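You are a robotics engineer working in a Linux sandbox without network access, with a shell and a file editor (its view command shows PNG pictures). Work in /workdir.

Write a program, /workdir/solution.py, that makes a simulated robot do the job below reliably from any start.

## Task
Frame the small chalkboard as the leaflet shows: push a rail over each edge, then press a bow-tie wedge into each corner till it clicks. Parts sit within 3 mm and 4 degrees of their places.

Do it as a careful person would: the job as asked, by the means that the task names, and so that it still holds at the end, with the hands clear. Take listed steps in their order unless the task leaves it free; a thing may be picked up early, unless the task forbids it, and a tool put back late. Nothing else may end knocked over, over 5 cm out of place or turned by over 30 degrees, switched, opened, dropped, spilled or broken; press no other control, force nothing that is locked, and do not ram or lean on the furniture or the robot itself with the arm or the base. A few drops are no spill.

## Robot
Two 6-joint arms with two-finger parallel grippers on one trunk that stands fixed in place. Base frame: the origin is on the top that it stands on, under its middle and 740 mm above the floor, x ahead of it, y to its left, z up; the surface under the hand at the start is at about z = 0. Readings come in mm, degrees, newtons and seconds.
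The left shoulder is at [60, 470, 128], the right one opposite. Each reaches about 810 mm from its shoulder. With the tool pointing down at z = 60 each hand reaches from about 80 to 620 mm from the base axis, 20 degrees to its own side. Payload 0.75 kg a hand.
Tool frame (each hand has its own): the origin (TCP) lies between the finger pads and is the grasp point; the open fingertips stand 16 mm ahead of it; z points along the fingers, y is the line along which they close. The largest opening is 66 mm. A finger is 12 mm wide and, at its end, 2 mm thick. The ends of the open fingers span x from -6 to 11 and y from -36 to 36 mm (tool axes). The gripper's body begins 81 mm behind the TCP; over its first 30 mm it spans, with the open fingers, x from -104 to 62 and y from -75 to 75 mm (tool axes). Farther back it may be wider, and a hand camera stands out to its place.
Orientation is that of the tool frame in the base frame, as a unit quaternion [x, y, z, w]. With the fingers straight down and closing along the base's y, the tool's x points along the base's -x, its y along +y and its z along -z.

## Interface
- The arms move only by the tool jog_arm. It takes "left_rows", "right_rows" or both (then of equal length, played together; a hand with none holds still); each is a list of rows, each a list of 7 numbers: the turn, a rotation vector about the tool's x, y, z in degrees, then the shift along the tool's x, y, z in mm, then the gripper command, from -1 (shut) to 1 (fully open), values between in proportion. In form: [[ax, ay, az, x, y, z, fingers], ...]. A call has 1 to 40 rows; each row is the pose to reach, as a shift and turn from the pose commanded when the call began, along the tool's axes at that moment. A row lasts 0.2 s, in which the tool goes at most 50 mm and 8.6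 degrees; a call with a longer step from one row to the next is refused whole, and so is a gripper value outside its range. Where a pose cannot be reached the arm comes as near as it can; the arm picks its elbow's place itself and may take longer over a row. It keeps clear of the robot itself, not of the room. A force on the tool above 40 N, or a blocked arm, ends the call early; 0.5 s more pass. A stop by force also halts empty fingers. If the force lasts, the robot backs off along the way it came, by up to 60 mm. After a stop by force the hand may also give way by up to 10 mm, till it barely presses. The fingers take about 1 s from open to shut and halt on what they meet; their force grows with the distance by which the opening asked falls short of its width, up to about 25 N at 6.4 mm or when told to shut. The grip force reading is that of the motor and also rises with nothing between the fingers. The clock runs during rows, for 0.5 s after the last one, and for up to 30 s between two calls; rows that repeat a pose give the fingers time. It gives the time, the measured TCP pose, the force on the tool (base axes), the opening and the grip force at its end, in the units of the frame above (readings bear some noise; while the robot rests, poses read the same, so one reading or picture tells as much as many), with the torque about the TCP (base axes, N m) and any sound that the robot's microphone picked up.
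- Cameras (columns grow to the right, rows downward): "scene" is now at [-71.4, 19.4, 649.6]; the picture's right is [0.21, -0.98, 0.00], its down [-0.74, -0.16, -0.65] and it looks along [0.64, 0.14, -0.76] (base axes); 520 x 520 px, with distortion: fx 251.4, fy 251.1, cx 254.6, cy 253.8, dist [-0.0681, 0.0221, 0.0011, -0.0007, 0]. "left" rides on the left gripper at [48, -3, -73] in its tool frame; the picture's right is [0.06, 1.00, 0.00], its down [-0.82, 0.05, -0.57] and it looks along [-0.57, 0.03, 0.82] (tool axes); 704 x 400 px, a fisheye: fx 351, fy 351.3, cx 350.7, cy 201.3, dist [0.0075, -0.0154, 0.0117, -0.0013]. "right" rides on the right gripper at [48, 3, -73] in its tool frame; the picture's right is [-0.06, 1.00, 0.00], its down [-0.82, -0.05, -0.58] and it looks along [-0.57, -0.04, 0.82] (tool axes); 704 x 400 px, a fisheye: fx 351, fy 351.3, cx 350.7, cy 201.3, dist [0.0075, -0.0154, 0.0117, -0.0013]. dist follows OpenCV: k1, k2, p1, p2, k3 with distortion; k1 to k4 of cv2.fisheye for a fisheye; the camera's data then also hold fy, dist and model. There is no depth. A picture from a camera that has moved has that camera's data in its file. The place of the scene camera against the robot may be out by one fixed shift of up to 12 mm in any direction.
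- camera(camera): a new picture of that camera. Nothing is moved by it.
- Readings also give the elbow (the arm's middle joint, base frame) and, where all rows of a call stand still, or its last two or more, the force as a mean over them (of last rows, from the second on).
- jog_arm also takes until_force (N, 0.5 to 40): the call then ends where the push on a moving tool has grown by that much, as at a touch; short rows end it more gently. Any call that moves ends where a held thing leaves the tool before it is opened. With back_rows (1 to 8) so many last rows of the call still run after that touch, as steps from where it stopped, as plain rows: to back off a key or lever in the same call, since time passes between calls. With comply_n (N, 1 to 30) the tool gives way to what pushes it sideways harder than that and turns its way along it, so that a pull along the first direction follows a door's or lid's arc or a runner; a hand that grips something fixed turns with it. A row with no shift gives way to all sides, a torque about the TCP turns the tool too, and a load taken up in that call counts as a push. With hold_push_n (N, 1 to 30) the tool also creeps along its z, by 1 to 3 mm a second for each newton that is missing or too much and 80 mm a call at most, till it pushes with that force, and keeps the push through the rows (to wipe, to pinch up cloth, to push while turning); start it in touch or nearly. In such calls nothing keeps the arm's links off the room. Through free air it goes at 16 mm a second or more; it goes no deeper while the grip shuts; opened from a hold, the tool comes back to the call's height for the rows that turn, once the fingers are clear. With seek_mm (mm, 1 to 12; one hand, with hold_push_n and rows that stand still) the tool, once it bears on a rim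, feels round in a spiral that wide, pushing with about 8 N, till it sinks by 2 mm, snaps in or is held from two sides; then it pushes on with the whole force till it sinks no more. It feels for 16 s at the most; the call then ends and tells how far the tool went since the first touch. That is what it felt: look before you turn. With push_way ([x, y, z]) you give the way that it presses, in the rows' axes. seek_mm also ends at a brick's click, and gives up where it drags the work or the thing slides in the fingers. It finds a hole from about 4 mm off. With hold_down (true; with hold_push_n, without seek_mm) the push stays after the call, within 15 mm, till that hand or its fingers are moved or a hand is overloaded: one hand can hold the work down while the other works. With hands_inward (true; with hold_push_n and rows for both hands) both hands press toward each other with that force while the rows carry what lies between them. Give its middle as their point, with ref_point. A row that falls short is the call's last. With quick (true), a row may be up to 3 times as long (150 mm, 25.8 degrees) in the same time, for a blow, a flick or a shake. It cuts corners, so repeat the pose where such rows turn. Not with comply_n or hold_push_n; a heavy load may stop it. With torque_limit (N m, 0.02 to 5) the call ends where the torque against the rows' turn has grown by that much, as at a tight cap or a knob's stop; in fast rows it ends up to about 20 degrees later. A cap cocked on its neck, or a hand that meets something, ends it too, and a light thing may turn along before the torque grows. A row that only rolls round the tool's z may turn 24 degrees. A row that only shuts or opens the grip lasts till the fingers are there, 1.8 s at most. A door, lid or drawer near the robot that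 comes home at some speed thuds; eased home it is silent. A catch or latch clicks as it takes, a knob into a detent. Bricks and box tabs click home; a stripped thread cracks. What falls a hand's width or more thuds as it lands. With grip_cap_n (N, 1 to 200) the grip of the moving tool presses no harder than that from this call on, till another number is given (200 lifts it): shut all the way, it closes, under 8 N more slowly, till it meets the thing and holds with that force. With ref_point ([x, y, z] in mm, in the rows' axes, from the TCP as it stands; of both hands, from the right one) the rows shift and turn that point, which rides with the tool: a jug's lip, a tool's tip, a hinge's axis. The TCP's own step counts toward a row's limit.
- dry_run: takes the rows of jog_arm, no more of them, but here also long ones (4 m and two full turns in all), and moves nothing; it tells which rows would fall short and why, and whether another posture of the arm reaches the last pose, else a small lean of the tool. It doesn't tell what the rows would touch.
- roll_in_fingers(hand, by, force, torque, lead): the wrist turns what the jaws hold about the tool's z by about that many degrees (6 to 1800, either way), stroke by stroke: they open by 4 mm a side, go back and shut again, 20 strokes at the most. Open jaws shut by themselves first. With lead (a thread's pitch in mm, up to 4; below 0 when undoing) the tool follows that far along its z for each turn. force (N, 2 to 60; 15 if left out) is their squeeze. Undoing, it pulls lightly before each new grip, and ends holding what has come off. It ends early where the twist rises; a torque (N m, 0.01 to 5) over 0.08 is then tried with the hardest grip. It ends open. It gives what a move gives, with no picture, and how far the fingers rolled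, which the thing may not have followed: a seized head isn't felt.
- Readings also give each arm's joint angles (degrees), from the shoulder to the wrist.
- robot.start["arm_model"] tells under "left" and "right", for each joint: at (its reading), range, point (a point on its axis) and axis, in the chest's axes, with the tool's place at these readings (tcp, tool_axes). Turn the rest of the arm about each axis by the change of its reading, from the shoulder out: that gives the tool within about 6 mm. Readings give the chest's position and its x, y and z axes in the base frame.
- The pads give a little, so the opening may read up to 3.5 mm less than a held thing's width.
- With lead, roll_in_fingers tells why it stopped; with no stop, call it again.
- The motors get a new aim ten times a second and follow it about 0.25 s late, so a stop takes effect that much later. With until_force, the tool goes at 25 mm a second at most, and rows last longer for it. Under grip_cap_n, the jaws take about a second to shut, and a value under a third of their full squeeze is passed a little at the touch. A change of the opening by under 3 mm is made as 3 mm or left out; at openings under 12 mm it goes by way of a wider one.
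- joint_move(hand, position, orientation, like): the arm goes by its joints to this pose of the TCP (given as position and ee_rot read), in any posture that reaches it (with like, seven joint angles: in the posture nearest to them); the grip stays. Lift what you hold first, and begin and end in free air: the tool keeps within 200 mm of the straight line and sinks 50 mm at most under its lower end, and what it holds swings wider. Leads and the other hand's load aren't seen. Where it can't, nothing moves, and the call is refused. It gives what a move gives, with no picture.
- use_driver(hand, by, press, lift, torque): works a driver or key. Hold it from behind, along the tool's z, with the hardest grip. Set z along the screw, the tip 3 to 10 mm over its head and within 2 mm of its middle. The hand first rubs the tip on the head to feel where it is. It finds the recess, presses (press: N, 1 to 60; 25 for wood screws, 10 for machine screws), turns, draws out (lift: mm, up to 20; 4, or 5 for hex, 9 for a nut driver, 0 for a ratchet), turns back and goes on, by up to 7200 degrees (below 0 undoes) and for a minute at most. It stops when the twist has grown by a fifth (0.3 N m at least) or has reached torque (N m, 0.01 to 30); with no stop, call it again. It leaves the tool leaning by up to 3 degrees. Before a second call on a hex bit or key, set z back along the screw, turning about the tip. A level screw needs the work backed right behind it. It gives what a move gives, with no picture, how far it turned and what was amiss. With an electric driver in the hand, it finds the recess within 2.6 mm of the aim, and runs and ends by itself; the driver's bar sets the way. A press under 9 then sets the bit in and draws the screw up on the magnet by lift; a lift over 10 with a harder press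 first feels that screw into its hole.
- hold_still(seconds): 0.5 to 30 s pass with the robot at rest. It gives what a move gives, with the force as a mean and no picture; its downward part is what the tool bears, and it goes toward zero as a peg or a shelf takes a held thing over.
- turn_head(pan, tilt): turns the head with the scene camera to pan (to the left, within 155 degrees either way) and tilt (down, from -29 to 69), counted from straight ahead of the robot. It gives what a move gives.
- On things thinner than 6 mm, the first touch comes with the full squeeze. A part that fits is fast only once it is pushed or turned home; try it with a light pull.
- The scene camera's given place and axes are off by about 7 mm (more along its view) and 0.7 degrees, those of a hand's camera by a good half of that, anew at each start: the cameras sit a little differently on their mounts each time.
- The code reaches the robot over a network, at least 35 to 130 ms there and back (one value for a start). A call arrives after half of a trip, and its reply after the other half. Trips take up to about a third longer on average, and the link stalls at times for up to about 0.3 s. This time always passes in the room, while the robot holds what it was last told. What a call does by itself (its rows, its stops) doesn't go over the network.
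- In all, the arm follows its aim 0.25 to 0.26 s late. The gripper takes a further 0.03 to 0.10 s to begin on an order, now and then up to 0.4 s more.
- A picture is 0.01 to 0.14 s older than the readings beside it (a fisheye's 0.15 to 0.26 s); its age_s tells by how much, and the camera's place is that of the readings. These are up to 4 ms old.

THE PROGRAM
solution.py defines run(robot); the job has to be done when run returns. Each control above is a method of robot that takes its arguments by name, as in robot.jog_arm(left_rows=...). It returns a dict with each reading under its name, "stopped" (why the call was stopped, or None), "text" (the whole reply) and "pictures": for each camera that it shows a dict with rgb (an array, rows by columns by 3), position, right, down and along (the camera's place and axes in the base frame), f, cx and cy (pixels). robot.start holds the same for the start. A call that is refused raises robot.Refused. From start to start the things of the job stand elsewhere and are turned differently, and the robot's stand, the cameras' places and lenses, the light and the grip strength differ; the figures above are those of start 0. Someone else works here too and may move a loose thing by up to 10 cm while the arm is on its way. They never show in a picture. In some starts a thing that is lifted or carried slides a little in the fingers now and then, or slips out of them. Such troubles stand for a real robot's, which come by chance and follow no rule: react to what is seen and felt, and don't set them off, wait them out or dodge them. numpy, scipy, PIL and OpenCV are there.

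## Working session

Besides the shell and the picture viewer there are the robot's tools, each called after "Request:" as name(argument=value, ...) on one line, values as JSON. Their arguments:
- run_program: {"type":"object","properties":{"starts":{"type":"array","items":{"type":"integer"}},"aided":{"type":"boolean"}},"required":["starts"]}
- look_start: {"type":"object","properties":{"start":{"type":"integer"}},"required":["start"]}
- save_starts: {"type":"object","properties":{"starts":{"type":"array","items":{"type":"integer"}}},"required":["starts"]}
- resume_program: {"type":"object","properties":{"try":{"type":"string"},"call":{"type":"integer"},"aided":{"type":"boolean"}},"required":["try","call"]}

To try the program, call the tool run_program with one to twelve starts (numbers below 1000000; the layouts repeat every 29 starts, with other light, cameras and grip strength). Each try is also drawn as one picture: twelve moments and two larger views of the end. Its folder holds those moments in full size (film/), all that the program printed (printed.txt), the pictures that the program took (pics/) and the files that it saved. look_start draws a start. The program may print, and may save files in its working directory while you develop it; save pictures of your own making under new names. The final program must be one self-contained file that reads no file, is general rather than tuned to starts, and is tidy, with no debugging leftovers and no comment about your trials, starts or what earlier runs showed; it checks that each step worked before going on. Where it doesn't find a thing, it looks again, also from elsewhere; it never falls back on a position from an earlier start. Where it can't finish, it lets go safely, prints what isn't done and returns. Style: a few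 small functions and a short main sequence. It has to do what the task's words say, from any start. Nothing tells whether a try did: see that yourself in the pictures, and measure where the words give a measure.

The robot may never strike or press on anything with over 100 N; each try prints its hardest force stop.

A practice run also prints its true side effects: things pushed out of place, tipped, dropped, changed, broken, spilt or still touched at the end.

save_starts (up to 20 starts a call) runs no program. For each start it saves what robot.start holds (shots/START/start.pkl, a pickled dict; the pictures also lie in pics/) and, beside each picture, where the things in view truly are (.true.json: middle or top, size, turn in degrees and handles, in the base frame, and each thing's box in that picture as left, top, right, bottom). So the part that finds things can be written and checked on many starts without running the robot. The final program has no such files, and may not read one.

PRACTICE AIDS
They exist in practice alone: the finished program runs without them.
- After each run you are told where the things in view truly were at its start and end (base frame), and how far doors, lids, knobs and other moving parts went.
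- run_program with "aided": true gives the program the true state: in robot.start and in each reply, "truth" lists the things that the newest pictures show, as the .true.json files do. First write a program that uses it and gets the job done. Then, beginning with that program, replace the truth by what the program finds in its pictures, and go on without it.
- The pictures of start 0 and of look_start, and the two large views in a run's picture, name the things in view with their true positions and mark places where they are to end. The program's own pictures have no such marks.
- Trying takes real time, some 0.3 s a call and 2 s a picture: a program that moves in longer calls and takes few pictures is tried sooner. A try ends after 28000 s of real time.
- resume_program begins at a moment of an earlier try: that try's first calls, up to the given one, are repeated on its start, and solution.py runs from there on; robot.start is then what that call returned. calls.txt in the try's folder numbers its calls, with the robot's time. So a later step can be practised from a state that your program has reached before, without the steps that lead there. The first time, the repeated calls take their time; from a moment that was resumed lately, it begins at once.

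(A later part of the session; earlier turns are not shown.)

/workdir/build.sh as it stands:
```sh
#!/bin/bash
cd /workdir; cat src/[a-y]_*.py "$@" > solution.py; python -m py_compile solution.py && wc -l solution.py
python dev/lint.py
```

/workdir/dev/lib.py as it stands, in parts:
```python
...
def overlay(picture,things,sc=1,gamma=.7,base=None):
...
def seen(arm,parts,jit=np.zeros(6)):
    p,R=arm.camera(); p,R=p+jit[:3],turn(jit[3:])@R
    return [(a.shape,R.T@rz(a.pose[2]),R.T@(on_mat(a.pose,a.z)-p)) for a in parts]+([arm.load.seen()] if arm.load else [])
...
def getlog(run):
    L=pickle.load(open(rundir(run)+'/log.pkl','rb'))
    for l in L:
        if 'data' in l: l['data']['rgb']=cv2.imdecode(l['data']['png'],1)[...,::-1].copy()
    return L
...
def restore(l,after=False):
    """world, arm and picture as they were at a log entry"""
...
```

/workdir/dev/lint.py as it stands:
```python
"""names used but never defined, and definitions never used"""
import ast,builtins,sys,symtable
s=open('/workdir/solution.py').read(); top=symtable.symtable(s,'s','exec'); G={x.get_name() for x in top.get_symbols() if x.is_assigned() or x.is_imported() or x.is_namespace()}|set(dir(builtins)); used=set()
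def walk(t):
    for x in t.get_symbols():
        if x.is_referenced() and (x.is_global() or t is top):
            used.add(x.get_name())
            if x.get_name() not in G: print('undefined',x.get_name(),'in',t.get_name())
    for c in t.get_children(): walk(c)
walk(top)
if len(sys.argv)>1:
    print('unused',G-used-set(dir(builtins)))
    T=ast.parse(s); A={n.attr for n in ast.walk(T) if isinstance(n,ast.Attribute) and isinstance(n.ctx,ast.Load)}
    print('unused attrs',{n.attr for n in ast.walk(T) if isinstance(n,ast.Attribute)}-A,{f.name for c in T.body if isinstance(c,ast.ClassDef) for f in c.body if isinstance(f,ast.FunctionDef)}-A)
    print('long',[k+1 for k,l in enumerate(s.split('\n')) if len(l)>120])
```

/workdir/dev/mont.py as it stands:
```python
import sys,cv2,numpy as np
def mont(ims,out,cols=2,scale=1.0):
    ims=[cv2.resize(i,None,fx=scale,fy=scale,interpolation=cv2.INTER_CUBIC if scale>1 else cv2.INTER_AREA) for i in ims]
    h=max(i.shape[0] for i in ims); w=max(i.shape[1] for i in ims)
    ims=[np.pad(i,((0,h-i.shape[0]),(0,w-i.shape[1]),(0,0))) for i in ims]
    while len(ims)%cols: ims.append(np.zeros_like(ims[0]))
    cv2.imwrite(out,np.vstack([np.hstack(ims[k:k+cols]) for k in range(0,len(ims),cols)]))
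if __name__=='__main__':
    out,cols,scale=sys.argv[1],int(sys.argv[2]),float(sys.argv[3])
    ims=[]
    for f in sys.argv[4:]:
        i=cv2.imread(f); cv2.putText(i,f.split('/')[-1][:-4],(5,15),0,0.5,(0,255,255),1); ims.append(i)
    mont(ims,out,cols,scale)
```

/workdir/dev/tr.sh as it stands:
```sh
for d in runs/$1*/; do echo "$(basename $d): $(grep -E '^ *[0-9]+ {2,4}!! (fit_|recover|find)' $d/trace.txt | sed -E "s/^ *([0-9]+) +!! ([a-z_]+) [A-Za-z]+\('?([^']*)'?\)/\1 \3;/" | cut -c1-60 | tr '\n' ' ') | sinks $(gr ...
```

```bash
cd /workdir; grep -E 'locate|-> (\(\[\[|None)|lay_flat|fit_wedge|!!|snap' runs/074*/trace.txt | cut -c1-200
```

```text
681    locate left W[446.  219.5 134. ] [446.  219.5 134. ]
692     -> None 1.5s
692    locate left W[446.04 219.47 134.  ] [356.74 130.45   0.02]
703     -> ([[-0.88, -0.48, -0.03], [-0.48, 0.88, 0.01], [0.02, 0.02, -1.0]], array([342.27,  87.26,  24.17])) 1.5s
703    lay_flat left W[446.05 219.49 134.  ] y29l-1s1 [342.27  87.26  24.17]
719    locate left W[168.2  -13.98 -89.49] [168.2  -13.98 -89.49]
730     -> ([[0.02, -0.05, -1.0], [-1.0, -0.01, -0.02], [-0.01, 1.0, -0.05]], array([172.31, -13.22,   9.1 ])) 1.6s
730    lay_flat left W[168.22 -14.02 -89.49] y91l0s87 [172.31 -13.22   9.1 ]
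747    locate right W[197.57 -45.66  -0.14] [197.57 -45.66  -0.14]
758     -> ([[1.0, 0.01, -0.09], [-0.01, 1.0, -0.02], [0.09, 0.02, 1.0]], array([199.66, -39.59,  -1.56])) 1.5s
758  fit_wedge  90
845        #  ['heard: snap']
```

```bash
cd /workdir; ls runs | tail -4; cp -r src dev/src_074; ./build.sh >/dev/null; python dev/lint.py 1; ./build.sh dev/hooks.py
```

```text
072_start111
072_start112
073_start108
074_start110
unused {'RAIL_PROFILE', 'run'}
unused attrs set() {'__init__'}
long []
1798 solution.py
undefined LAST in measure
undefined ENDFIT in measure
undefined LAST in ms
undefined LAST in lm
undefined SNAP in unsnap
```

Request:
run_program(starts=[113,114,115,116,117,118,119,120,121,122,123,124])

```text
start 113: the program ran to its end; ended at 1360 s after 720 calls; force stops 0; side effects: none; picture: runs/075_start113/film.png
truly, at the start (base frame, mm): grooved frame rail middle [333.0, 382.0, 11.0], turned 171.0 degrees; grooved frame rail middle [350.0, -71.0, 11.0], turned -2.0 degrees; grooved frame rail middle [307.0, -173.0, 11.0], turned 9.0 degrees; grooved frame rail middle [312.0, 264.0, 11.0], turned -177.0 degrees; bow-tie wedge middle [183.0, 436.0, 7.0], turned -75.0 degrees; bow-tie wedge middle [504.0, 498.0, 7.0], turned 134.0 degrees; bow-tie wedge middle [329.0, -10.0, 7.0], turned 177.0 degrees; bow-tie wedge middle [462.0, -1.0, 7.0], turned -164.0 degrees; small lettered chalkboard middle [360.0, 125.0, 8.0], turned -90.0 degrees; frame leaflet middle [609.0, 88.0, 133.0], turned -88.0 degrees; pumpkin rib middle [300.0, -349.0, 67.0], turned 90.0 degrees; pumpkin rib middle [365.0, -349.0, 67.0], turned 90.0 degrees; lantern roof middle [285.0, 672.0, 34.0], turned -88.0 degrees; pumpkin rib middle [430.0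, -349.0, 67.0], turned 90.0 degrees; grooved corner post middle [380.0, 800.0, 70.0], turned 90.0 degrees; grooved corner post middle [310.0, 800.0, 70.0], turned 0.0 degrees
truly, at the end (base frame, mm): grooved frame rail middle [360.0, 217.0, 11.0], turned 180.0 degrees; grooved frame rail middle [453.0, 125.0, 11.0], turned 90.0 degrees; grooved frame rail middle [361.0, 33.0, 11.0], turned 0.0 degrees; grooved frame rail middle [268.0, 125.0, 11.0], turned -90.0 degrees; bow-tie wedge middle [271.0, 35.0, 20.0], turned 91.0 degrees; bow-tie wedge middle [451.0, 35.0, 20.0], turned 0.0 degrees; bow-tie wedge middle [451.0, 215.0, 20.0], turned -90.0 degrees; bow-tie wedge middle [270.0, 215.0, 20.0], turned 0.0 degrees; pumpkin rib middle [300.0, -349.0, 67.0], turned 90.0 degrees; pumpkin rib middle [365.0, -349.0, 67.0], turned 90.0 degrees; pumpkin rib middle [430.0, -349.0, 67.0], turned 90.0 degrees; slotted oak stand middle [365.0, -535.0, 64.0], turned -90.0 degrees; lantern roof middle [285.0, 672.0, 34.0], turned -88.0 degrees; carrying ring middle [150.0, 730.0, 24.0], turned -60.0 degrees; grooved corner post middle [310.0, 800.0, 70.0], turned 0.0 degrees; grooved corner post middle [380.0, 800.0, 70.0], turned 90.0 degrees
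The chalkboard is framed.
cpu 43.085394479 calls 720 pics 108

start 114: the program ran to its end; ended at 1521 s after 772 calls; force stops 0; side effects: none; picture: runs/075_start114/film.png
truly, at the start (base frame, mm): grooved frame rail middle [313.0, 454.0, 11.0], turned 170.0 degrees; grooved frame rail middle [225.0, -17.0, 11.0], turned 10.0 degrees; grooved frame rail middle [425.0, -160.0, 11.0], turned 4.0 degrees; grooved frame rail middle [370.0, 354.0, 11.0], turned -173.0 degrees; bow-tie wedge middle [395.0, 529.0, 7.0], turned -3.0 degrees; bow-tie wedge middle [349.0, 272.0, 7.0], turned -153.0 degrees; bow-tie wedge middle [568.0, -222.0, 7.0], turned 13.0 degrees; bow-tie wedge middle [405.0, -45.0, 7.0], turned 141.0 degrees; small lettered chalkboard middle [360.0, 125.0, 8.0], turned -90.0 degrees; pumpkin rib middle [300.0, -349.0, 67.0], turned 90.0 degrees; pumpkin rib middle [365.0, -349.0, 67.0], turned 90.0 degrees; pumpkin rib middle [430.0, -349.0, 67.0], turned 90.0 degrees; frame leaflet middle [616.0, 110.0, 133.0], turned -91.0 degrees; lantern roof middle [285.0, 672.0, 34.0], turned -88.0 degrees
truly, at the end (base frame, mm): grooved frame rail middle [359.0, 218.0, 11.0], turned -179.0 degrees; grooved frame rail middle [268.0, 125.0, 11.0], turned -89.0 degrees; grooved frame rail middle [362.0, 34.0, 11.0], turned 1.0 degrees; grooved frame rail middle [453.0, 127.0, 11.0], turned 91.0 degrees; bow-tie wedge middle [450.0, 217.0, 20.0], turned 91.0 degrees; bow-tie wedge middle [272.0, 35.0, 20.0], turned 91.0 degrees; bow-tie wedge middle [269.0, 215.0, 20.0], turned -179.0 degrees; bow-tie wedge middle [452.0, 37.0, 20.0], turned -180.0 degrees; pumpkin rib middle [300.0, -349.0, 67.0], turned 90.0 degrees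; pumpkin rib middle [365.0, -349.0, 67.0], turned 90.0 degrees; pumpkin rib middle [430.0, -349.0, 67.0], turned 90.0 degrees; slotted oak stand middle [365.0, -535.0, 64.0], turned -90.0 degrees; lantern roof middle [285.0, 672.0, 34.0], turned -88.0 degrees; carrying ring middle [150.0, 730.0, 24.0], turned -60.0 degrees; grooved corner post middle [310.0, 800.0, 70.0], turned 0.0 degrees; grooved corner post middle [380.0, 800.0, 70.0], turned 90.0 degrees
The chalkboard is framed.
cpu 41.231229369 calls 772 pics 98

start 115: the program ran to its end; ended at 1304 s after 711 calls; force stops 0; side effects: none; picture: runs/075_start115/film.png
truly, at the start (base frame, mm): grooved frame rail middle [324.0, 372.0, 11.0], turned 180.0 degrees; grooved frame rail middle [353.0, -67.0, 11.0], turned 3.0 degrees; grooved frame rail middle [290.0, -166.0, 11.0], turned -2.0 degrees; grooved frame rail middle [370.0, 310.0, 11.0], turned -179.0 degrees; bow-tie wedge middle [244.0, 170.0, 7.0], turned 179.0 degrees; bow-tie wedge middle [186.0, 456.0, 7.0], turned -105.0 degrees; bow-tie wedge middle [392.0, -5.0, 7.0], turned 53.0 degrees; bow-tie wedge middle [436.0, -209.0, 7.0], turned -169.0 degrees; small lettered chalkboard middle [360.0, 125.0, 8.0], turned -90.0 degrees; pumpkin rib middle [300.0, -349.0, 67.0], turned 90.0 degrees; pumpkin rib middle [365.0, -349.0, 67.0], turned 90.0 degrees; frame leaflet middle [600.0, 180.0, 133.0], turned -89.0 degrees; pumpkin rib middle [430.0, -349.0, 67.0], turned 90.0 degrees
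truly, at the end (base frame, mm): grooved frame rail middle [361.0, 217.0, 11.0], turned 179.0 degrees; grooved frame rail middle [361.0, 32.0, 11.0], turned 0.0 degrees; grooved frame rail middle [268.0, 125.0, 11.0], turned -90.0 degrees; grooved frame rail middle [453.0, 123.0, 11.0], turned 90.0 degrees; bow-tie wedge middle [451.0, 213.0, 20.0], turned -91.0 degrees; bow-tie wedge middle [270.0, 35.0, 20.0], turned 90.0 degrees; bow-tie wedge middle [451.0, 33.0, 20.0], turned 179.0 degrees; bow-tie wedge middle [271.0, 216.0, 20.0], turned -1.0 degrees; pumpkin rib middle [300.0, -349.0, 67.0], turned 90.0 degrees; pumpkin rib middle [365.0, -349.0, 67.0], turned 90.0 degrees; pumpkin rib middle [430.0, -349.0, 67.0], turned 90.0 degrees; slotted oak stand middle [365.0, -535.0, 64.0], turned -90.0 degrees; lantern roof middle [285.0, 672.0, 34.0], turned -88.0 degrees; carrying ring middle [150.0, 730.0, 24.0], turned -60.0 degrees; grooved corner post middle [310.0, 800.0, 70.0], turned 0.0 degrees; grooved corner post middle [380.0, 800.0, 70.0], turned 90.0 degrees
The chalkboard is framed.
cpu 37.901136674 calls 711 pics 106

start 116: the program ran to its end; ended at 1199 s after 687 calls; force stops 0; side effects: none; picture: runs/075_start116/film.png
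truly, at the start (base frame, mm): grooved frame rail middle [298.0, 423.0, 11.0], turned 96.0 degrees; grooved frame rail middle [296.0, -28.0, 11.0], turned 172.0 degrees; grooved frame rail middle [292.0, -134.0, 11.0], turned 3.0 degrees; grooved frame rail middle [245.0, 272.0, 11.0], turned -3.0 degrees; bow-tie wedge middle [491.0, 461.0, 7.0], turned 8.0 degrees; bow-tie wedge middle [444.0, 324.0, 7.0], turned 124.0 degrees; bow-tie wedge middle [229.0, -227.0, 7.0], turned -60.0 degrees; bow-tie wedge middle [399.0, -242.0, 7.0], turned -50.0 degrees; small lettered chalkboard middle [360.0, 125.0, 8.0], turned -90.0 degrees; pumpkin rib middle [365.0, -349.0, 67.0], turned 90.0 degrees; pumpkin rib middle [300.0, -349.0, 67.0], turned 90.0 degrees; pumpkin rib middle [430.0, -349.0, 67.0], turned 90.0 degrees; frame leaflet middle [605.0, 202.0, 133.0], turned -93.0 degrees
truly, at the end (base frame, mm): grooved frame rail middle [359.0, 220.0, 11.0], turned -179.0 degrees; grooved frame rail middle [268.0, 126.0, 11.0], turned -89.0 degrees; grooved frame rail middle [362.0, 35.0, 11.0], turned 1.0 degrees; grooved frame rail middle [452.0, 129.0, 11.0], turned 91.0 degrees; bow-tie wedge middle [452.0, 38.0, 20.0], turned 1.0 degrees; bow-tie wedge middle [271.0, 37.0, 20.0], turned -89.0 degrees; bow-tie wedge middle [449.0, 219.0, 20.0], turned -89.0 degrees; bow-tie wedge middle [269.0, 217.0, 20.0], turned -179.0 degrees; pumpkin rib middle [300.0, -349.0, 67.0], turned 90.0 degrees; pumpkin rib middle [365.0, -349.0, 67.0], turned 90.0 degrees; pumpkin rib middle [430.0, -349.0, 67.0], turned 90.0 degrees; slotted oak stand middle [365.0, -535.0, 64.0], turned -90.0 degrees; lantern roof middle [285.0, 672.0, 34.0], turned -88.0 degrees; carrying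 ring middle [150.0, 730.0, 24.0], turned -60.0 degrees; grooved corner post middle [310.0, 800.0, 70.0], turned 0.0 degrees; grooved corner post middle [380.0, 800.0, 70.0], turned 90.0 degrees
The chalkboard is framed.
cpu 39.744522816 calls 687 pics 114

start 117: the program ran to its end; ended at 1152 s after 664 calls; force stops 0; side effects: none; picture: runs/075_start117/film.png
truly, at the start (base frame, mm): grooved frame rail middle [368.0, 389.0, 11.0], turned 2.0 degrees; grooved frame rail middle [349.0, -31.0, 11.0], turned 23.0 degrees; grooved frame rail middle [522.0, -236.0, 11.0], turned -177.0 degrees; grooved frame rail middle [314.0, 313.0, 11.0], turned -170.0 degrees; bow-tie wedge middle [388.0, 475.0, 7.0], turned 108.0 degrees; bow-tie wedge middle [588.0, 485.0, 7.0], turned 20.0 degrees; bow-tie wedge middle [183.0, -221.0, 7.0], turned 93.0 degrees; bow-tie wedge middle [370.0, -202.0, 7.0], turned -111.0 degrees; small lettered chalkboard middle [360.0, 125.0, 8.0], turned -90.0 degrees; frame leaflet middle [609.0, 154.0, 133.0], turned -91.0 degrees; pumpkin rib middle [300.0, -349.0, 67.0], turned 90.0 degrees; pumpkin rib middle [365.0, -349.0, 67.0], turned 90.0 degrees; pumpkin rib middle [430.0, -349.0, 67.0], turned 90.0 degrees; lantern roof middle [285.0, 672.0, 34.0], turned -88.0 degrees
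truly, at the end (base frame, mm): grooved frame rail middle [358.0, 219.0, 11.0], turned 180.0 degrees; grooved frame rail middle [266.0, 127.0, 11.0], turned -90.0 degrees; grooved frame rail middle [358.0, 35.0, 11.0], turned 0.0 degrees; grooved frame rail middle [450.0, 127.0, 11.0], turned 90.0 degrees; bow-tie wedge middle [268.0, 37.0, 20.0], turned -90.0 degrees; bow-tie wedge middle [448.0, 37.0, 20.0], turned 180.0 degrees; bow-tie wedge middle [268.0, 217.0, 20.0], turned 180.0 degrees; bow-tie wedge middle [448.0, 217.0, 20.0], turned -90.0 degrees; pumpkin rib middle [300.0, -349.0, 67.0], turned 90.0 degrees; pumpkin rib middle [365.0, -349.0, 67.0], turned 90.0 degrees; pumpkin rib middle [430.0, -349.0, 67.0], turned 90.0 degrees; slotted oak stand middle [365.0, -535.0, 64.0], turned -90.0 degrees; lantern roof middle [285.0, 672.0, 34.0], turned -88.0 degrees; carrying ring middle [150.0, 730.0, 24.0], turned -60.0 degrees; grooved corner post middle [310.0, 800.0, 70.0], turned 0.0 degrees; grooved corner post middle [380.0, 800.0, 70.0], turned 90.0 degrees
The chalkboard is framed.
cpu 37.31380241 calls 664 pics 102

start 118: the program ran to its end; ended at 1252 s after 696 calls; force stops 0; side effects: none; picture: runs/075_start118/film.png
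truly, at the start (base frame, mm): grooved frame rail middle [286.0, 368.0, 11.0], turned 180.0 degrees; grooved frame rail middle [194.0, -61.0, 11.0], turned -3.0 degrees; grooved frame rail middle [208.0, -151.0, 11.0], turned 1.0 degrees; grooved frame rail middle [260.0, 310.0, 11.0], turned 180.0 degrees; bow-tie wedge middle [358.0, 429.0, 7.0], turned -5.0 degrees; bow-tie wedge middle [222.0, 251.0, 7.0], turned -136.0 degrees; bow-tie wedge middle [270.0, -272.0, 7.0], turned -18.0 degrees; bow-tie wedge middle [381.0, -248.0, 7.0], turned 147.0 degrees; pumpkin leaflet middle [519.0, -535.0, 133.0], turned -90.0 degrees; pumpkin rib middle [330.0, -349.0, 67.0], turned 90.0 degrees; pumpkin rib middle [265.0, -349.0, 67.0], turned 90.0 degrees; slotted oak stand middle [265.0, -535.0, 64.0], turned -90.0 degrees; small lettered chalkboard middle [260.0, 125.0, 8.0], turned -90.0 degrees; frame leaflet middle [498.0, 75.0, 133.0], turned -95.0 degrees; pumpkin rib middle [200.0, -349.0, 67.0], turned 90.0 degrees
truly, at the end (base frame, mm): grooved frame rail middle [260.0, 221.0, 11.0], turned -180.0 degrees; grooved frame rail middle [261.0, 37.0, 11.0], turned 0.0 degrees; grooved frame rail middle [168.0, 129.0, 11.0], turned -90.0 degrees; grooved frame rail middle [353.0, 129.0, 11.0], turned 90.0 degrees; bow-tie wedge middle [171.0, 39.0, 20.0], turned -90.0 degrees; bow-tie wedge middle [351.0, 39.0, 20.0], turned 0.0 degrees; bow-tie wedge middle [170.0, 219.0, 20.0], turned -180.0 degrees; bow-tie wedge middle [351.0, 219.0, 20.0], turned -90.0 degrees; pumpkin rib middle [265.0, -349.0, 67.0], turned 90.0 degrees; pumpkin rib middle [200.0, -349.0, 67.0], turned 90.0 degrees; pumpkin rib middle [330.0, -349.0, 67.0], turned 90.0 degrees;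 slotted oak stand middle [265.0, -535.0, 64.0], turned -90.0 degrees; lantern roof middle [185.0, 672.0, 34.0], turned -88.0 degrees; pumpkin leaflet middle [519.0, -535.0, 133.0], turned -90.0 degrees; grooved corner post middle [280.0, 800.0, 70.0], turned 90.0 degrees; grooved corner post middle [210.0, 800.0, 70.0], turned 0.0 degrees
The chalkboard is framed.
cpu 39.007323911 calls 696 pics 106

start 119: the program ran to its end; ended at 997 s after 582 calls; force stops 0; side effects: none; picture: runs/075_start119/film.png
truly, at the start (base frame, mm): grooved frame rail middle [323.0, 427.0, 11.0], turned 176.0 degrees; grooved frame rail middle [277.0, -23.0, 11.0], turned -13.0 degrees; grooved frame rail middle [409.0, -160.0, 11.0], turned 161.0 degrees; grooved frame rail middle [210.0, 320.0, 11.0], turned -175.0 degrees; bow-tie wedge middle [202.0, 545.0, 7.0], turned -5.0 degrees; bow-tie wedge middle [325.0, 490.0, 7.0], turned 12.0 degrees; bow-tie wedge middle [191.0, 126.0, 7.0], turned 161.0 degrees; bow-tie wedge middle [415.0, 60.0, 7.0], turned 48.0 degrees; small lettered chalkboard middle [310.0, 175.0, 8.0], turned -90.0 degrees; pumpkin rib middle [315.0, -299.0, 67.0], turned 90.0 degrees; pumpkin rib middle [250.0, -299.0, 67.0], turned 90.0 degrees; pumpkin rib middle [380.0, -299.0, 67.0], turned 90.0 degrees; frame leaflet middle [559.0, 192.0, 133.0], turned -89.0 degrees; lantern roof middle [235.0, 722.0, 34.0], turned -88.0 degrees
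truly, at the end (base frame, mm): grooved frame rail middle [308.0, 270.0, 11.0], turned -180.0 degrees; grooved frame rail middle [401.0, 178.0, 11.0], turned 91.0 degrees; grooved frame rail middle [310.0, 86.0, 11.0], turned 0.0 degrees; grooved frame rail middle [217.0, 177.0, 11.0], turned -89.0 degrees; bow-tie wedge middle [400.0, 89.0, 20.0], turned -180.0 degrees; bow-tie wedge middle [220.0, 87.0, 20.0], turned -89.0 degrees; bow-tie wedge middle [398.0, 268.0, 20.0], turned 91.0 degrees; bow-tie wedge middle [218.0, 268.0, 20.0], turned -180.0 degrees; pumpkin rib middle [250.0, -299.0, 67.0], turned 90.0 degrees; pumpkin rib middle [315.0, -299.0, 67.0], turned 90.0 degrees; pumpkin rib middle [380.0, -299.0, 67.0], turned 90.0 degrees; slotted oak stand middle [315.0, -485.0, 64.0], turned -90.0 degrees; lantern roof middle [235.0, 722.0, 34.0], turned -88.0 degrees; pumpkin leaflet middle [569.0, -485.0, 133.0], turned -90.0 degrees; small lettered chalkboard middle [309.0, 178.0, 8.0], turned -90.0 degrees; grooved corner post middle [260.0, 850.0, 70.0], turned 0.0 degrees
The chalkboard is framed.
cpu 31.955222652 calls 582 pics 87

start 120: the program ran to its end; ended at 1127 s after 637 calls; force stops 0; side effects: none; picture: runs/075_start120/film.png
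truly, at the start (base frame, mm): grooved frame rail middle [431.0, 413.0, 11.0], turned 163.0 degrees; grooved frame rail middle [362.0, -36.0, 11.0], turned -9.0 degrees; grooved frame rail middle [372.0, -115.0, 11.0], turned -5.0 degrees; grooved frame rail middle [346.0, 277.0, 11.0], turned -164.0 degrees; bow-tie wedge middle [278.0, 420.0, 7.0], turned 173.0 degrees; bow-tie wedge middle [336.0, 510.0, 7.0], turned 1.0 degrees; bow-tie wedge middle [399.0, -222.0, 7.0], turned 59.0 degrees; bow-tie wedge middle [174.0, -145.0, 7.0], turned 5.0 degrees; small lettered chalkboard middle [360.0, 125.0, 8.0], turned -90.0 degrees; frame leaflet middle [600.0, 25.0, 133.0], turned -89.0 degrees; pumpkin rib middle [365.0, -349.0, 67.0], turned 90.0 degrees; pumpkin rib middle [300.0, -349.0, 67.0], turned 90.0 degrees; pumpkin rib middle [430.0, -349.0, 67.0], turned 90.0 degrees; lantern roof middle [285.0, 672.0, 34.0], turned -88.0 degrees
truly, at the end (base frame, mm): grooved frame rail middle [360.0, 221.0, 11.0], turned 179.0 degrees; grooved frame rail middle [357.0, 37.0, 11.0], turned -1.0 degrees; grooved frame rail middle [451.0, 127.0, 11.0], turned 89.0 degrees; grooved frame rail middle [266.0, 131.0, 11.0], turned -91.0 degrees; bow-tie wedge middle [267.0, 41.0, 20.0], turned 89.0 degrees; bow-tie wedge middle [447.0, 37.0, 20.0], turned 179.0 degrees; bow-tie wedge middle [270.0, 221.0, 20.0], turned 179.0 degrees; bow-tie wedge middle [450.0, 217.0, 20.0], turned 89.0 degrees; pumpkin rib middle [300.0, -349.0, 67.0], turned 90.0 degrees; pumpkin rib middle [365.0, -349.0, 67.0], turned 90.0 degrees; pumpkin rib middle [430.0, -349.0, 67.0], turned 90.0 degrees; slotted oak stand middle [365.0, -535.0, 64.0], turned -90.0 degrees; lantern roof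 middle [285.0, 672.0, 34.0], turned -88.0 degrees; carrying ring middle [150.0, 730.0, 24.0], turned -60.0 degrees; grooved corner post middle [310.0, 800.0, 70.0], turned 0.0 degrees; grooved corner post middle [380.0, 800.0, 70.0], turned 90.0 degrees
The chalkboard is framed.
cpu 34.94343467 calls 637 pics 100

start 121: the program ran to its end; ended at 1164 s after 671 calls; force stops 0; side effects: none; picture: runs/075_start121/film.png
truly, at the start (base frame, mm): grooved frame rail middle [284.0, 459.0, 11.0], turned -162.0 degrees; grooved frame rail middle [221.0, 10.0, 11.0], turned 160.0 degrees; grooved frame rail middle [325.0, -97.0, 11.0], turned -1.0 degrees; grooved frame rail middle [341.0, 347.0, 11.0], turned -9.0 degrees; bow-tie wedge middle [368.0, 586.0, 7.0], turned -20.0 degrees; bow-tie wedge middle [511.0, 538.0, 7.0], turned 156.0 degrees; bow-tie wedge middle [256.0, -181.0, 7.0], turned 47.0 degrees; bow-tie wedge middle [532.0, -133.0, 7.0], turned -122.0 degrees; slotted oak stand middle [365.0, -485.0, 64.0], turned -90.0 degrees; pumpkin rib middle [365.0, -299.0, 67.0], turned 90.0 degrees; pumpkin rib middle [430.0, -299.0, 67.0], turned 90.0 degrees; pumpkin rib middle [300.0, -299.0, 67.0], turned 90.0 degrees; pumpkin leaflet middle [619.0, -485.0, 133.0], turned -90.0 degrees; lantern roof middle [285.0, 722.0, 34.0], turned -88.0 degrees; frame leaflet middle [599.0, 245.0, 133.0], turned -94.0 degrees; small lettered chalkboard middle [360.0, 175.0, 8.0], turned -90.0 degrees
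truly, at the end (base frame, mm): grooved frame rail middle [358.0, 271.0, 11.0], turned 179.0 degrees; grooved frame rail middle [356.0, 87.0, 11.0], turned -1.0 degrees; grooved frame rail middle [265.0, 180.0, 11.0], turned -90.0 degrees; grooved frame rail middle [449.0, 178.0, 11.0], turned 90.0 degrees; bow-tie wedge middle [266.0, 90.0, 20.0], turned -91.0 degrees; bow-tie wedge middle [446.0, 88.0, 20.0], turned -1.0 degrees; bow-tie wedge middle [268.0, 271.0, 20.0], turned 179.0 degrees; bow-tie wedge middle [448.0, 268.0, 20.0], turned -90.0 degrees; pumpkin rib middle [300.0, -299.0, 67.0], turned 90.0 degrees; pumpkin rib middle [365.0, -299.0, 67.0], turned 90.0 degrees; pumpkin rib middle [430.0, -299.0, 67.0], turned 90.0 degrees; slotted oak stand middle [365.0, -485.0, 64.0], turned -90.0 degrees; lantern roof middle [285.0, 722.0, 34.0], turned -88.0 degrees; small lettered chalkboard middle [357.0, 179.0, 8.0], turned -91.0 degrees; carrying ring middle [150.0, 780.0, 24.0], turned -60.0 degrees; pumpkin leaflet middle [619.0, -485.0, 133.0], turned -90.0 degrees
The chalkboard is framed.
cpu 43.057744659 calls 671 pics 102

start 122: the program ran to its end; ended at 2743 s after 1464 calls; force stops 0; side effects: none; picture: runs/075_start122/film.png
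truly, at the start (base frame, mm): grooved frame rail middle [363.0, 394.0, 11.0], turned -15.0 degrees; grooved frame rail middle [259.0, -80.0, 11.0], turned 168.0 degrees; grooved frame rail middle [207.0, -194.0, 11.0], turned 14.0 degrees; grooved frame rail middle [206.0, 300.0, 11.0], turned 0.0 degrees; bow-tie wedge middle [405.0, 510.0, 7.0], turned 38.0 degrees; bow-tie wedge middle [349.0, 265.0, 7.0], turned 173.0 degrees; bow-tie wedge middle [486.0, -160.0, 7.0], turned 76.0 degrees; bow-tie wedge middle [352.0, -3.0, 7.0], turned 0.0 degrees; pumpkin leaflet middle [519.0, -535.0, 133.0], turned -90.0 degrees; pumpkin rib middle [330.0, -349.0, 67.0], turned 90.0 degrees; frame leaflet middle [504.0, 115.0, 133.0], turned -89.0 degrees; small lettered chalkboard middle [260.0, 125.0, 8.0], turned -90.0 degrees; pumpkin rib middle [265.0, -349.0, 67.0], turned 90.0 degrees; slotted oak stand middle [265.0, -535.0, 64.0], turned -90.0 degrees; pumpkin rib middle [200.0, -349.0, 67.0], turned 90.0 degrees; mug middle [535.0, 685.0, 48.0], turned 60.0 degrees
truly, at the end (base frame, mm): grooved frame rail middle [265.0, 219.0, 11.0], turned 179.0 degrees; grooved frame rail middle [263.0, 35.0, 11.0], turned -1.0 degrees; grooved frame rail middle [172.0, 128.0, 11.0], turned -90.0 degrees; grooved frame rail middle [356.0, 126.0, 11.0], turned 90.0 degrees; bow-tie wedge middle [173.0, 38.0, 20.0], turned -90.0 degrees; bow-tie wedge middle [353.0, 36.0, 20.0], turned 180.0 degrees; bow-tie wedge middle [175.0, 218.0, 20.0], turned 179.0 degrees; bow-tie wedge middle [355.0, 216.0, 20.0], turned -91.0 degrees; pumpkin rib middle [265.0, -349.0, 67.0], turned 90.0 degrees; pumpkin rib middle [200.0, -349.0, 67.0], turned 90.0 degrees; pumpkin rib middle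 [330.0, -349.0, 67.0], turned 90.0 degrees; slotted oak stand middle [265.0, -535.0, 64.0], turned -90.0 degrees; lantern roof middle [185.0, 672.0, 34.0], turned -88.0 degrees; pumpkin leaflet middle [519.0, -535.0, 133.0], turned -90.0 degrees; grooved corner post middle [210.0, 800.0, 70.0], turned 0.0 degrees; grooved corner post middle [280.0, 800.0, 70.0], turned 90.0 degrees
The chalkboard is framed.
cpu 70.791093701 calls 1464 pics 178

start 123: the program ran to its end; ended at 1146 s after 614 calls; force stops 0; side effects: none; picture: runs/075_start123/film.png
truly, at the start (base frame, mm): grooved frame rail middle [370.0, 390.0, 11.0], turned -172.0 degrees; grooved frame rail middle [488.0, 62.0, 11.0], turned -89.0 degrees; grooved frame rail middle [388.0, -133.0, 11.0], turned 5.0 degrees; grooved frame rail middle [150.0, 181.0, 11.0], turned 163.0 degrees; bow-tie wedge middle [250.0, 501.0, 7.0], turned 103.0 degrees; bow-tie wedge middle [528.0, 386.0, 7.0], turned -70.0 degrees; bow-tie wedge middle [256.0, -196.0, 7.0], turned 103.0 degrees; bow-tie wedge middle [300.0, -38.0, 7.0], turned -145.0 degrees; small lettered chalkboard middle [360.0, 125.0, 8.0], turned -90.0 degrees; pumpkin rib middle [300.0, -349.0, 67.0], turned 90.0 degrees; frame leaflet middle [619.0, 125.0, 133.0], turned -90.0 degrees; pumpkin rib middle [365.0, -349.0, 67.0], turned 90.0 degrees; pumpkin rib middle [430.0, -349.0, 67.0], turned 90.0 degrees; lantern roof middle [285.0, 672.0, 34.0], turned -88.0 degrees
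truly, at the end (base frame, mm): grooved frame rail middle [359.0, 218.0, 11.0], turned 180.0 degrees; grooved frame rail middle [359.0, 34.0, 11.0], turned 0.0 degrees; grooved frame rail middle [451.0, 126.0, 11.0], turned 90.0 degrees; grooved frame rail middle [267.0, 126.0, 11.0], turned -90.0 degrees; bow-tie wedge middle [269.0, 36.0, 20.0], turned -90.0 degrees; bow-tie wedge middle [449.0, 36.0, 20.0], turned 0.0 degrees; bow-tie wedge middle [269.0, 216.0, 20.0], turned -180.0 degrees; bow-tie wedge middle [449.0, 216.0, 20.0], turned -90.0 degrees; pumpkin rib middle [300.0, -349.0, 67.0], turned 90.0 degrees; pumpkin rib middle [365.0, -349.0, 67.0], turned 90.0 degrees; pumpkin rib middle [430.0, -349.0, 67.0], turned 90.0 degrees; slotted oak stand middle [365.0, -535.0, 64.0], turned -90.0 degrees; lantern roof middle [285.0, 672.0, 34.0], turned -88.0 degrees; carrying ring middle [150.0, 730.0, 24.0], turned -60.0 degrees; grooved corner post middle [310.0, 800.0, 70.0], turned 0.0 degrees; grooved corner post middle [380.0, 800.0, 70.0], turned 90.0 degrees
The chalkboard is framed.
cpu 35.474924628 calls 614 pics 93

start 124: the program ran to its end; ended at 1533 s after 723 calls; force stops 0; side effects: none; picture: runs/075_start124/film.png
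truly, at the start (base frame, mm): grooved frame rail middle [437.0, 385.0, 11.0], turned -180.0 degrees; grooved frame rail middle [343.0, -78.0, 11.0], turned 2.0 degrees; grooved frame rail middle [296.0, -190.0, 11.0], turned 29.0 degrees; grooved frame rail middle [367.0, 329.0, 11.0], turned -179.0 degrees; bow-tie wedge middle [222.0, 124.0, 7.0], turned 5.0 degrees; bow-tie wedge middle [458.0, 264.0, 7.0], turned 75.0 degrees; bow-tie wedge middle [486.0, -216.0, 7.0], turned -161.0 degrees; bow-tie wedge middle [163.0, 49.0, 7.0], turned 40.0 degrees; small lettered chalkboard middle [360.0, 125.0, 8.0], turned -90.0 degrees; pumpkin rib middle [365.0, -349.0, 67.0], turned 90.0 degrees; pumpkin rib middle [300.0, -349.0, 67.0], turned 90.0 degrees; pumpkin rib middle [430.0, -349.0, 67.0], turned 90.0 degrees; frame leaflet middle [611.0, 131.0, 133.0], turned -91.0 degrees
truly, at the end (base frame, mm): grooved frame rail middle [362.0, 213.0, 11.0], turned 180.0 degrees; grooved frame rail middle [267.0, 124.0, 11.0], turned -89.0 degrees; grooved frame rail middle [362.0, 29.0, 11.0], turned 0.0 degrees; grooved frame rail middle [455.0, 122.0, 11.0], turned 90.0 degrees; bow-tie wedge middle [205.0, -42.0, 7.0], turned -45.0 degrees; bow-tie wedge middle [140.0, -11.0, 7.0], turned -15.0 degrees; bow-tie wedge middle [486.0, -216.0, 7.0], turned -161.0 degrees; bow-tie wedge middle [163.0, 49.0, 7.0], turned 40.0 degrees; pumpkin rib middle [300.0, -349.0, 67.0], turned 90.0 degrees; pumpkin rib middle [365.0, -349.0, 67.0], turned 90.0 degrees; pumpkin rib middle [430.0, -349.0, 67.0], turned 90.0 degrees; slotted oak stand middle [365.0, -535.0, 64.0], turned -90.0 degrees; lantern roof middle [285.0, 672.0, 34.0], turned -88.0 degrees; carrying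 ring middle [150.0, 730.0, 24.0], turned -60.0 degrees; grooved corner post middle [310.0, 800.0, 70.0], turned 0.0 degrees; grooved corner post middle [380.0, 800.0, 70.0], turned 90.0 degrees
Gave up: a part is not where it was. Not done: push on rail 4, press in wedge 1, press in wedge 2, press in wedge 3, press in wedge 4
cpu 153.284465997 calls 723 pics 138
```

```bash
cd /workdir; bash dev/tr.sh 075
```

```text
075_start113: 205 a part slipped out of the fingers; 364 a part slipped out of the fingers;  | sinks 0.8 4.5 4.3 5.0 3.6 
075_start114: 198 a part slipped out of the fingers; 312 a part slipped out of the fingers;  | sinks -2.6 2.7 3.6 1.5 1.4 2.8 3.2 
075_start115: 71 a part is not where it was;  | sinks 4.3 5.1 -1.8 5.3 4.4 
075_start116: 116 a part is not where it was;  | sinks 3.2 4.7 3.7 3.3 
075_start117: 76 a part is not where it was;  | sinks 5.0 5.5 4.4 -1.4 4.5 
075_start118: 96 a part is not where it was;  | sinks 4.3 3.9 4.7 4.5 
075_start119:  | sinks 4.8 4.3 3.7 2.5 
075_start120:  | sinks 4.5 3.3 4.3 -1.6 3.6 
075_start121: 149 a part slipped out of the fingers;  | sinks 4.8 5.2 5.7 3.9 
075_start122: 65 a part slipped out of the fingers; 268 a part slipped out of the fingers; 827 a wedge did not click; 1097 a wedge does not go into its socket;  | sinks -1.8 2.1 4.6 -2.5 -2.3 2.8 -0.0 0.5 0.6 0.7 0.7 5.0 0.8 -2.0 -2.0 0.5 2.6 
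075_start123: 84 the left hand does not get where it is to go;  | sinks 4.4 3.6 5.0 5.5 
075_start124: 101 a part is not where it was; 354 a part is not where it was; 415 a part is not where it was; 435 the fingers met something beside a part; 496 a part is not where it was; 558 a part is not where it was; 622 a part is not where it was; 638 a rail did not go over its edge; 661 a part is not where it was; 685 a part is not where it was; 701 a part is not where it was; 717 a rail did not go over its edge; 722 a part is not where it was;  | sinks 
```

```bash
cd /workdir; awk '$1>=255 && $1<=440' runs/075_start124/trace.txt | grep -v -E '\. move|let_go|lined up|easiest|\. nudge|-> True' | cut -c1-230 | head -110
```

```text
259       -> B[360.44 126.89  -0.4 ] R[267.05 126.65 -90.66] R[359.44  34.9   -0.7 ] R[363. 329. 180.] W[153.  47.  84.] W[200.49 -43.41   0.58] W[456. 263. 120.] W[ 480. -223.   48.] R[441. 380. 183.] 16.9s
259      fetch  W[456. 263. 120.] () 0 ()
259         -> None 0.0s
259        detours  W[456. 263. 120.] () 0
259         -> <336> 0.2s
261         -> (left [ 0.   4.  22.4]y90l0s0 [134 -12  30]) 0.0s
263        look left W[456. 263. 120.]
264          measure True [0.85 0.89 0.82]  W[454.02 263.91 120.88] jit 0.46 0.18
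264        grasp left [450.58 261.85  22.4 ] y-149l0s0 28 3
270        load [0.91 1.   0.56] [-1.44  0.14  0.97  0.03 -0.05 -0.03] w 27.0
270        carry left [134 -12  30] 0
272          load [0.91 1.   0.6 ] [-0.05  0.18  0.06  0.02 -0.16 -0.01] w 27.0
272        set_down left [132.46  -8.98  22.24] y120l-0s0
274          release left
276        look left W[135.43 -11.78  30.1 ]
277          measure True [0.9  0.61 0.84]  W[135.88 -12.59  30.35] jit 0.43 0.08
277      fetch  R[363. 329. 180.] ([466.44 126.15  89.6 ]) 0 (left right)
277         -> None 0.0s
277        detours  R[363. 329. 180.] ([466.44 126.15  89.6 ]) 0
277         -> <198> 0.3s
279         -> (left [10.91  0.   21.  ]y0l-30s0 [466.44 126.15  89.6 ]) 0.0s
281        look left R[363. 329. 180.]
282          measure True [0.86 0.76 0.93] ends 0.93 0.0 R[362.94 329.31 181.38] jit 0.27 0.08
282        grasp left [352.03 329.05  21.  ] y-179l-30s0 36 3
288        load [0.91 0.91 0.  ] [ 0.02  0.35 -0.06 -0.03  0.3   0.19] w 35.8
288      carry left [466.44 126.15  89.6 ] 0
291        load [1.02 1.02 0.  ] [-1.67  0.26  3.02  0.02 -0.55  0.15] w 35.5
291      measure True [1.04 0.   0.  ]  B[359.57 123.98  -0.48] jit 0.04 0.02
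291      set_down left [465.89 135.71  21.26] y90l-30s0
293        release left
295      look left R[467.14 123.18  89.8 ]
296        measure True [0.95 1.   0.95] ends 0.95 0.1 R[467.26 123.08  89.69] jit 0.28 0.07
296    steer  R[467.26 123.08  89.69] 0 
299      look left R[467.26 123.08  89.69]
300        measure True [0.92 1.   0.92] ends 0.95 0.2 R[467.09 123.24  89.51] jit 0.24 0.05 [-1.29  2.31 -0.43] [ 3.01  1.24 -0.56] [ -1.39 -18.38  -0.41]
300      grasp left [467.12 127.24  30.4 ] y90l0s0 36
306      measure True [0.92 1.   0.9 ] ends 0.93 0.3 R[467.82 123.55  89.37] jit 0.60 0.11 [-1.01  2.67 -0.31] [ 3.59  1.16 -0.45] [ -0.98 -19.65  -0.45]
311      measure True [0.91 0.96 0.92] ends 0.93 0.3 R[453.09 125.79  89.89] jit 0.45 0.08 [-1.04  2.66 -0.32] [ 3.56  1.18 -0.45] [ 1.2  -4.9   0.06]
316      measure True [0.95 0.98 0.92] ends 0.95 0.4 R[450.2  126.23  90.12] jit 0.48 0.09 [ 0.01  2.65 -0.49] [ 3.3 -0.1 -0.6] [ 0.09 -1.98  0.12]
320      measure True [0.96 0.98 0.93] ends 0.95 0.2 R[449.31 126.    89.98] jit 0.39 0.06 [ 0.08  2.65 -0.54] [ 3.21 -0.24 -0.64] [-0.37 -1.07 -0.07]
324      measure True [0.92 0.98 0.92] ends 0.95 0.5 R[447.66 127.21  90.01] jit 0.45 0.08 [ 0.11  2.66 -0.6 ] [ 3.12 -0.36 -0.7 ] [ 0.61  0.61 -0.1 ]
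328      measure True [0.82 0.98 0.71] ends 0.93 0.8 R[447.83 127.41  90.16] jit 0.46 0.08 [ 0.16  2.68 -0.68] [ 3.02 -0.53 -0.77] [ 0.5   0.47 -0.03]
331      look left R[447.83 127.41  90.16]
332        measure True [0.94 0.93 0.93] ends 0.93 0.0 R[448.4  126.33  90.05] jit 0.23 0.07 [ 0.23  1.29 -0.32] [ 2.75 -0.8  -0.88] [-1.02 -0.13 -0.27]
332  SNAP 332
332  fit_rail  180
332    lay_rail  180
332      survey 
335        board 0.65 [3. 6.] -0.3
335       -> B[356.27 126.85   0.32] R[265.56 126.12 -90.01] R[359.54  34.07  -0.57] R[448.4  126.33  90.05] R[438. 389. 180.] W[136.13 -12.41  30.38] W[153.  47.  84.] W[200.45 -43.5    0.49] W[ 480. -223.   48.] 2.9s
335      fetch  R[438. 389. 180.] ([355.68 232.85 180.32]) 0 (left right)
337         -> (left [ 4.   0.  22.9]y0l0s0 [355.68 232.85 180.32]) 0.0s
339        look left R[438. 389. 180.]
340          measure True [0.54 0.39 0.41] ends 0.83 2.6 R[434.05 383.92 181.34] jit 0.33 0.14
340        grasp left [430.05 383.82  22.9 ] y-179l0s0 36 3
346        load [0.54 0.47 0.61] [-0.76  0.18  0.75  0.1  -1.19 -0.42] w 35.8
346      carry left [355.68 232.85 180.32] 0
348        load [0.45 0.22 0.66] [-0.41  0.42  0.02  0.14  0.22  0.  ] w 35.8
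348      measure True [0.6 0.  0. ]  B[356.56 126.81   0.25] jit 0.07 0.03
348      set_down left [352.22 232.92  20.6 ] y-180l1s0
351          # stopped in row 7 (left hand): the force on the tool changed by as much as was asked; the commanded pose now lies on the row's line, as far along as the tool got []
351        release left
353      look left R[ 357.3   232.23 -179.64]
354        measure False [0.71 0.19 0.98]  R[ 357.3   232.23 -179.64] jit 0.09 0.02
354        measure False [0.71 0.19 0.98]  R[ 357.31  230.87 -179.64] jit 0.06 0.02
354        measure False [0.68 0.54 0.39] ends 0.41 0.3 R[ 334.8   230.73 -179.64] jit 0.02 0.01
354        measure False [0.68 0.54 0.39] ends 0.41 0.3 R[ 344.8   230.79 -179.64] jit 0.05 0.03
354        measure False [0.58 0.54 0.09] ends 0.11 0.7 R[ 324.8   230.67 -179.64] jit 0.03 0.02
354        !! look Trouble('a part is not where it was')
354      !! lay_rail Trouble('a part is not where it was')
354    !! fit_rail Trouble('a part is not where it was')
355  recover 
355    locate left R[ 357.3   232.23 -179.64] [ 357.3   232.23 -179.64]
359      measure True [0.84 0.09 0.  ]  B[356.58 127.09   0.14] jit 0.13 0.07
362      measure True [0.93 0.94 0.  ]  B[356.57 126.89  -0.02] jit 0.21 0.05
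366      measure True [0.86 0.41 0.  ]  B[356.59 126.71   0.02] jit 0.07 0.04
366     -> ([[-1.0, 0.0, -0.0], [-0.0, -0.99, -0.13], [-0.0, -0.13, 0.99]], array([357.16, 232.11,   0.67])) 3.7s
366    lay_flat left R[ 357.27  232.35 -179.65] y0l0s-7 [357.16 232.11   0.67]
370      grasp left [353.11 228.79  26.86] y-180l0s-7 36
379      set_down left [131.22 145.22  26.42] y-135l0s0
381        release left
383    locate left R[ 133.48  146.63 -135.13] [ 133.48  146.63 -135.13]
387      measure True [0.91 1.   0.  ]  B[356.62 124.69  -0.08] jit 0.17 0.11
390      measure True [0.62 0.96 0.  ]  B[356.63 124.85  -0.06] jit 0.09 0.05
394      measure True [1.08 0.   0.  ]  B[356.6  125.22  -0.02] jit 0.21 0.11
394     -> ([[-0.71, 0.7, 0.01], [-0.7, -0.71, -0.02], [-0.01, -0.02, 1.0]], array([131.79, 146.95,  -4.23])) 3.6s
394  fit_rail  180
394    lay_rail  180
394      survey 
397        board 0.65 [3. 9.] 0.0
397       -> B[356.6  125.22  -0.02] R[263.77 126.97 -89.93] R[357.12  33.92  -1.09] R[449.07 126.2   90.33] R[ 131.89  146.69 -135.34] W[136.32 -12.2   30.41] W[153.  47.  84.] W[200.62 -43.24   0.52] W[ 480. -223.   48.] 3.1s
397      fetch  R[ 131.89  146.69 -135.34] ([356.64 231.22 179.98]) 0 (left right)
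399         -> (left [ 4.   0.  22.9]y0l0s0 [356.64 231.22 179.98]) 0.0s
401        look left R[ 131.89  146.69 -135.34]
402          measure True [0.93 0.86 0.95] ends 0.97 0.0 R[ 133.48  147.49 -135.32] jit 0.41 0.15
402        grasp left [130.64 144.67  22.9 ] y-135l0s0 36 3
408        load [0.62 0.56 0.68] [-0.06  0.08  1.25  0.02  0.18 -0.29] w 35.5
408      carry left [356.64 231.22 179.98] 0
410        load [0.48 0.18 0.78] [-0.5   0.34  0.76  0.1  -0.32 -0.24] w 35.5
410      measure True [0.75 0.   0.  ]  B[356.66 125.35  -0.02] jit 0.02 0.01
410      set_down left [355.12 231.47  22.87] y180l0s0
412        release left
414      look left R[ 356.89  231.64 -179.82]
415        measure False [0.72 0.19 0.98]  R[ 356.89  231.64 -179.82] jit 0.12 0.05
415        measure False [0.72 0.19 0.98]  R[ 356.89  230.21 -179.82] jit 0.09 0.05
415        measure False [0.67 0.54 0.37] ends 0.37 0.4 R[ 334.39  230.14 -179.82] jit 0.09 0.05
415        measure False [0.72 0.19 0.98]  R[ 344.39  230.17 -179.82] jit 0.10 0.06
415        measure False [0.67 0.54 0.37] ends 0.37 0.4 R[ 324.39  230.11 -179.82] jit 0.09 0.06
415        !! look Trouble('a part is not where it was')
415      !! lay_rail Trouble('a part is not where it was')
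```

```bash
cd /workdir/dev; python - <<'EOF'
from lib import *
import mont
ims=[]
for l in getlog('75/124'):
    if l['call'] in (340,354):
        W,A,P=restore(l,False)
        ims.append(overlay(P,seen(A,W.parts,W.jit),1)); ims.append(overlay(P,[],1,base='brown'))
mont.mont(ims,'m1.png',2); print(len(ims))
EOF
```

```text
4
```

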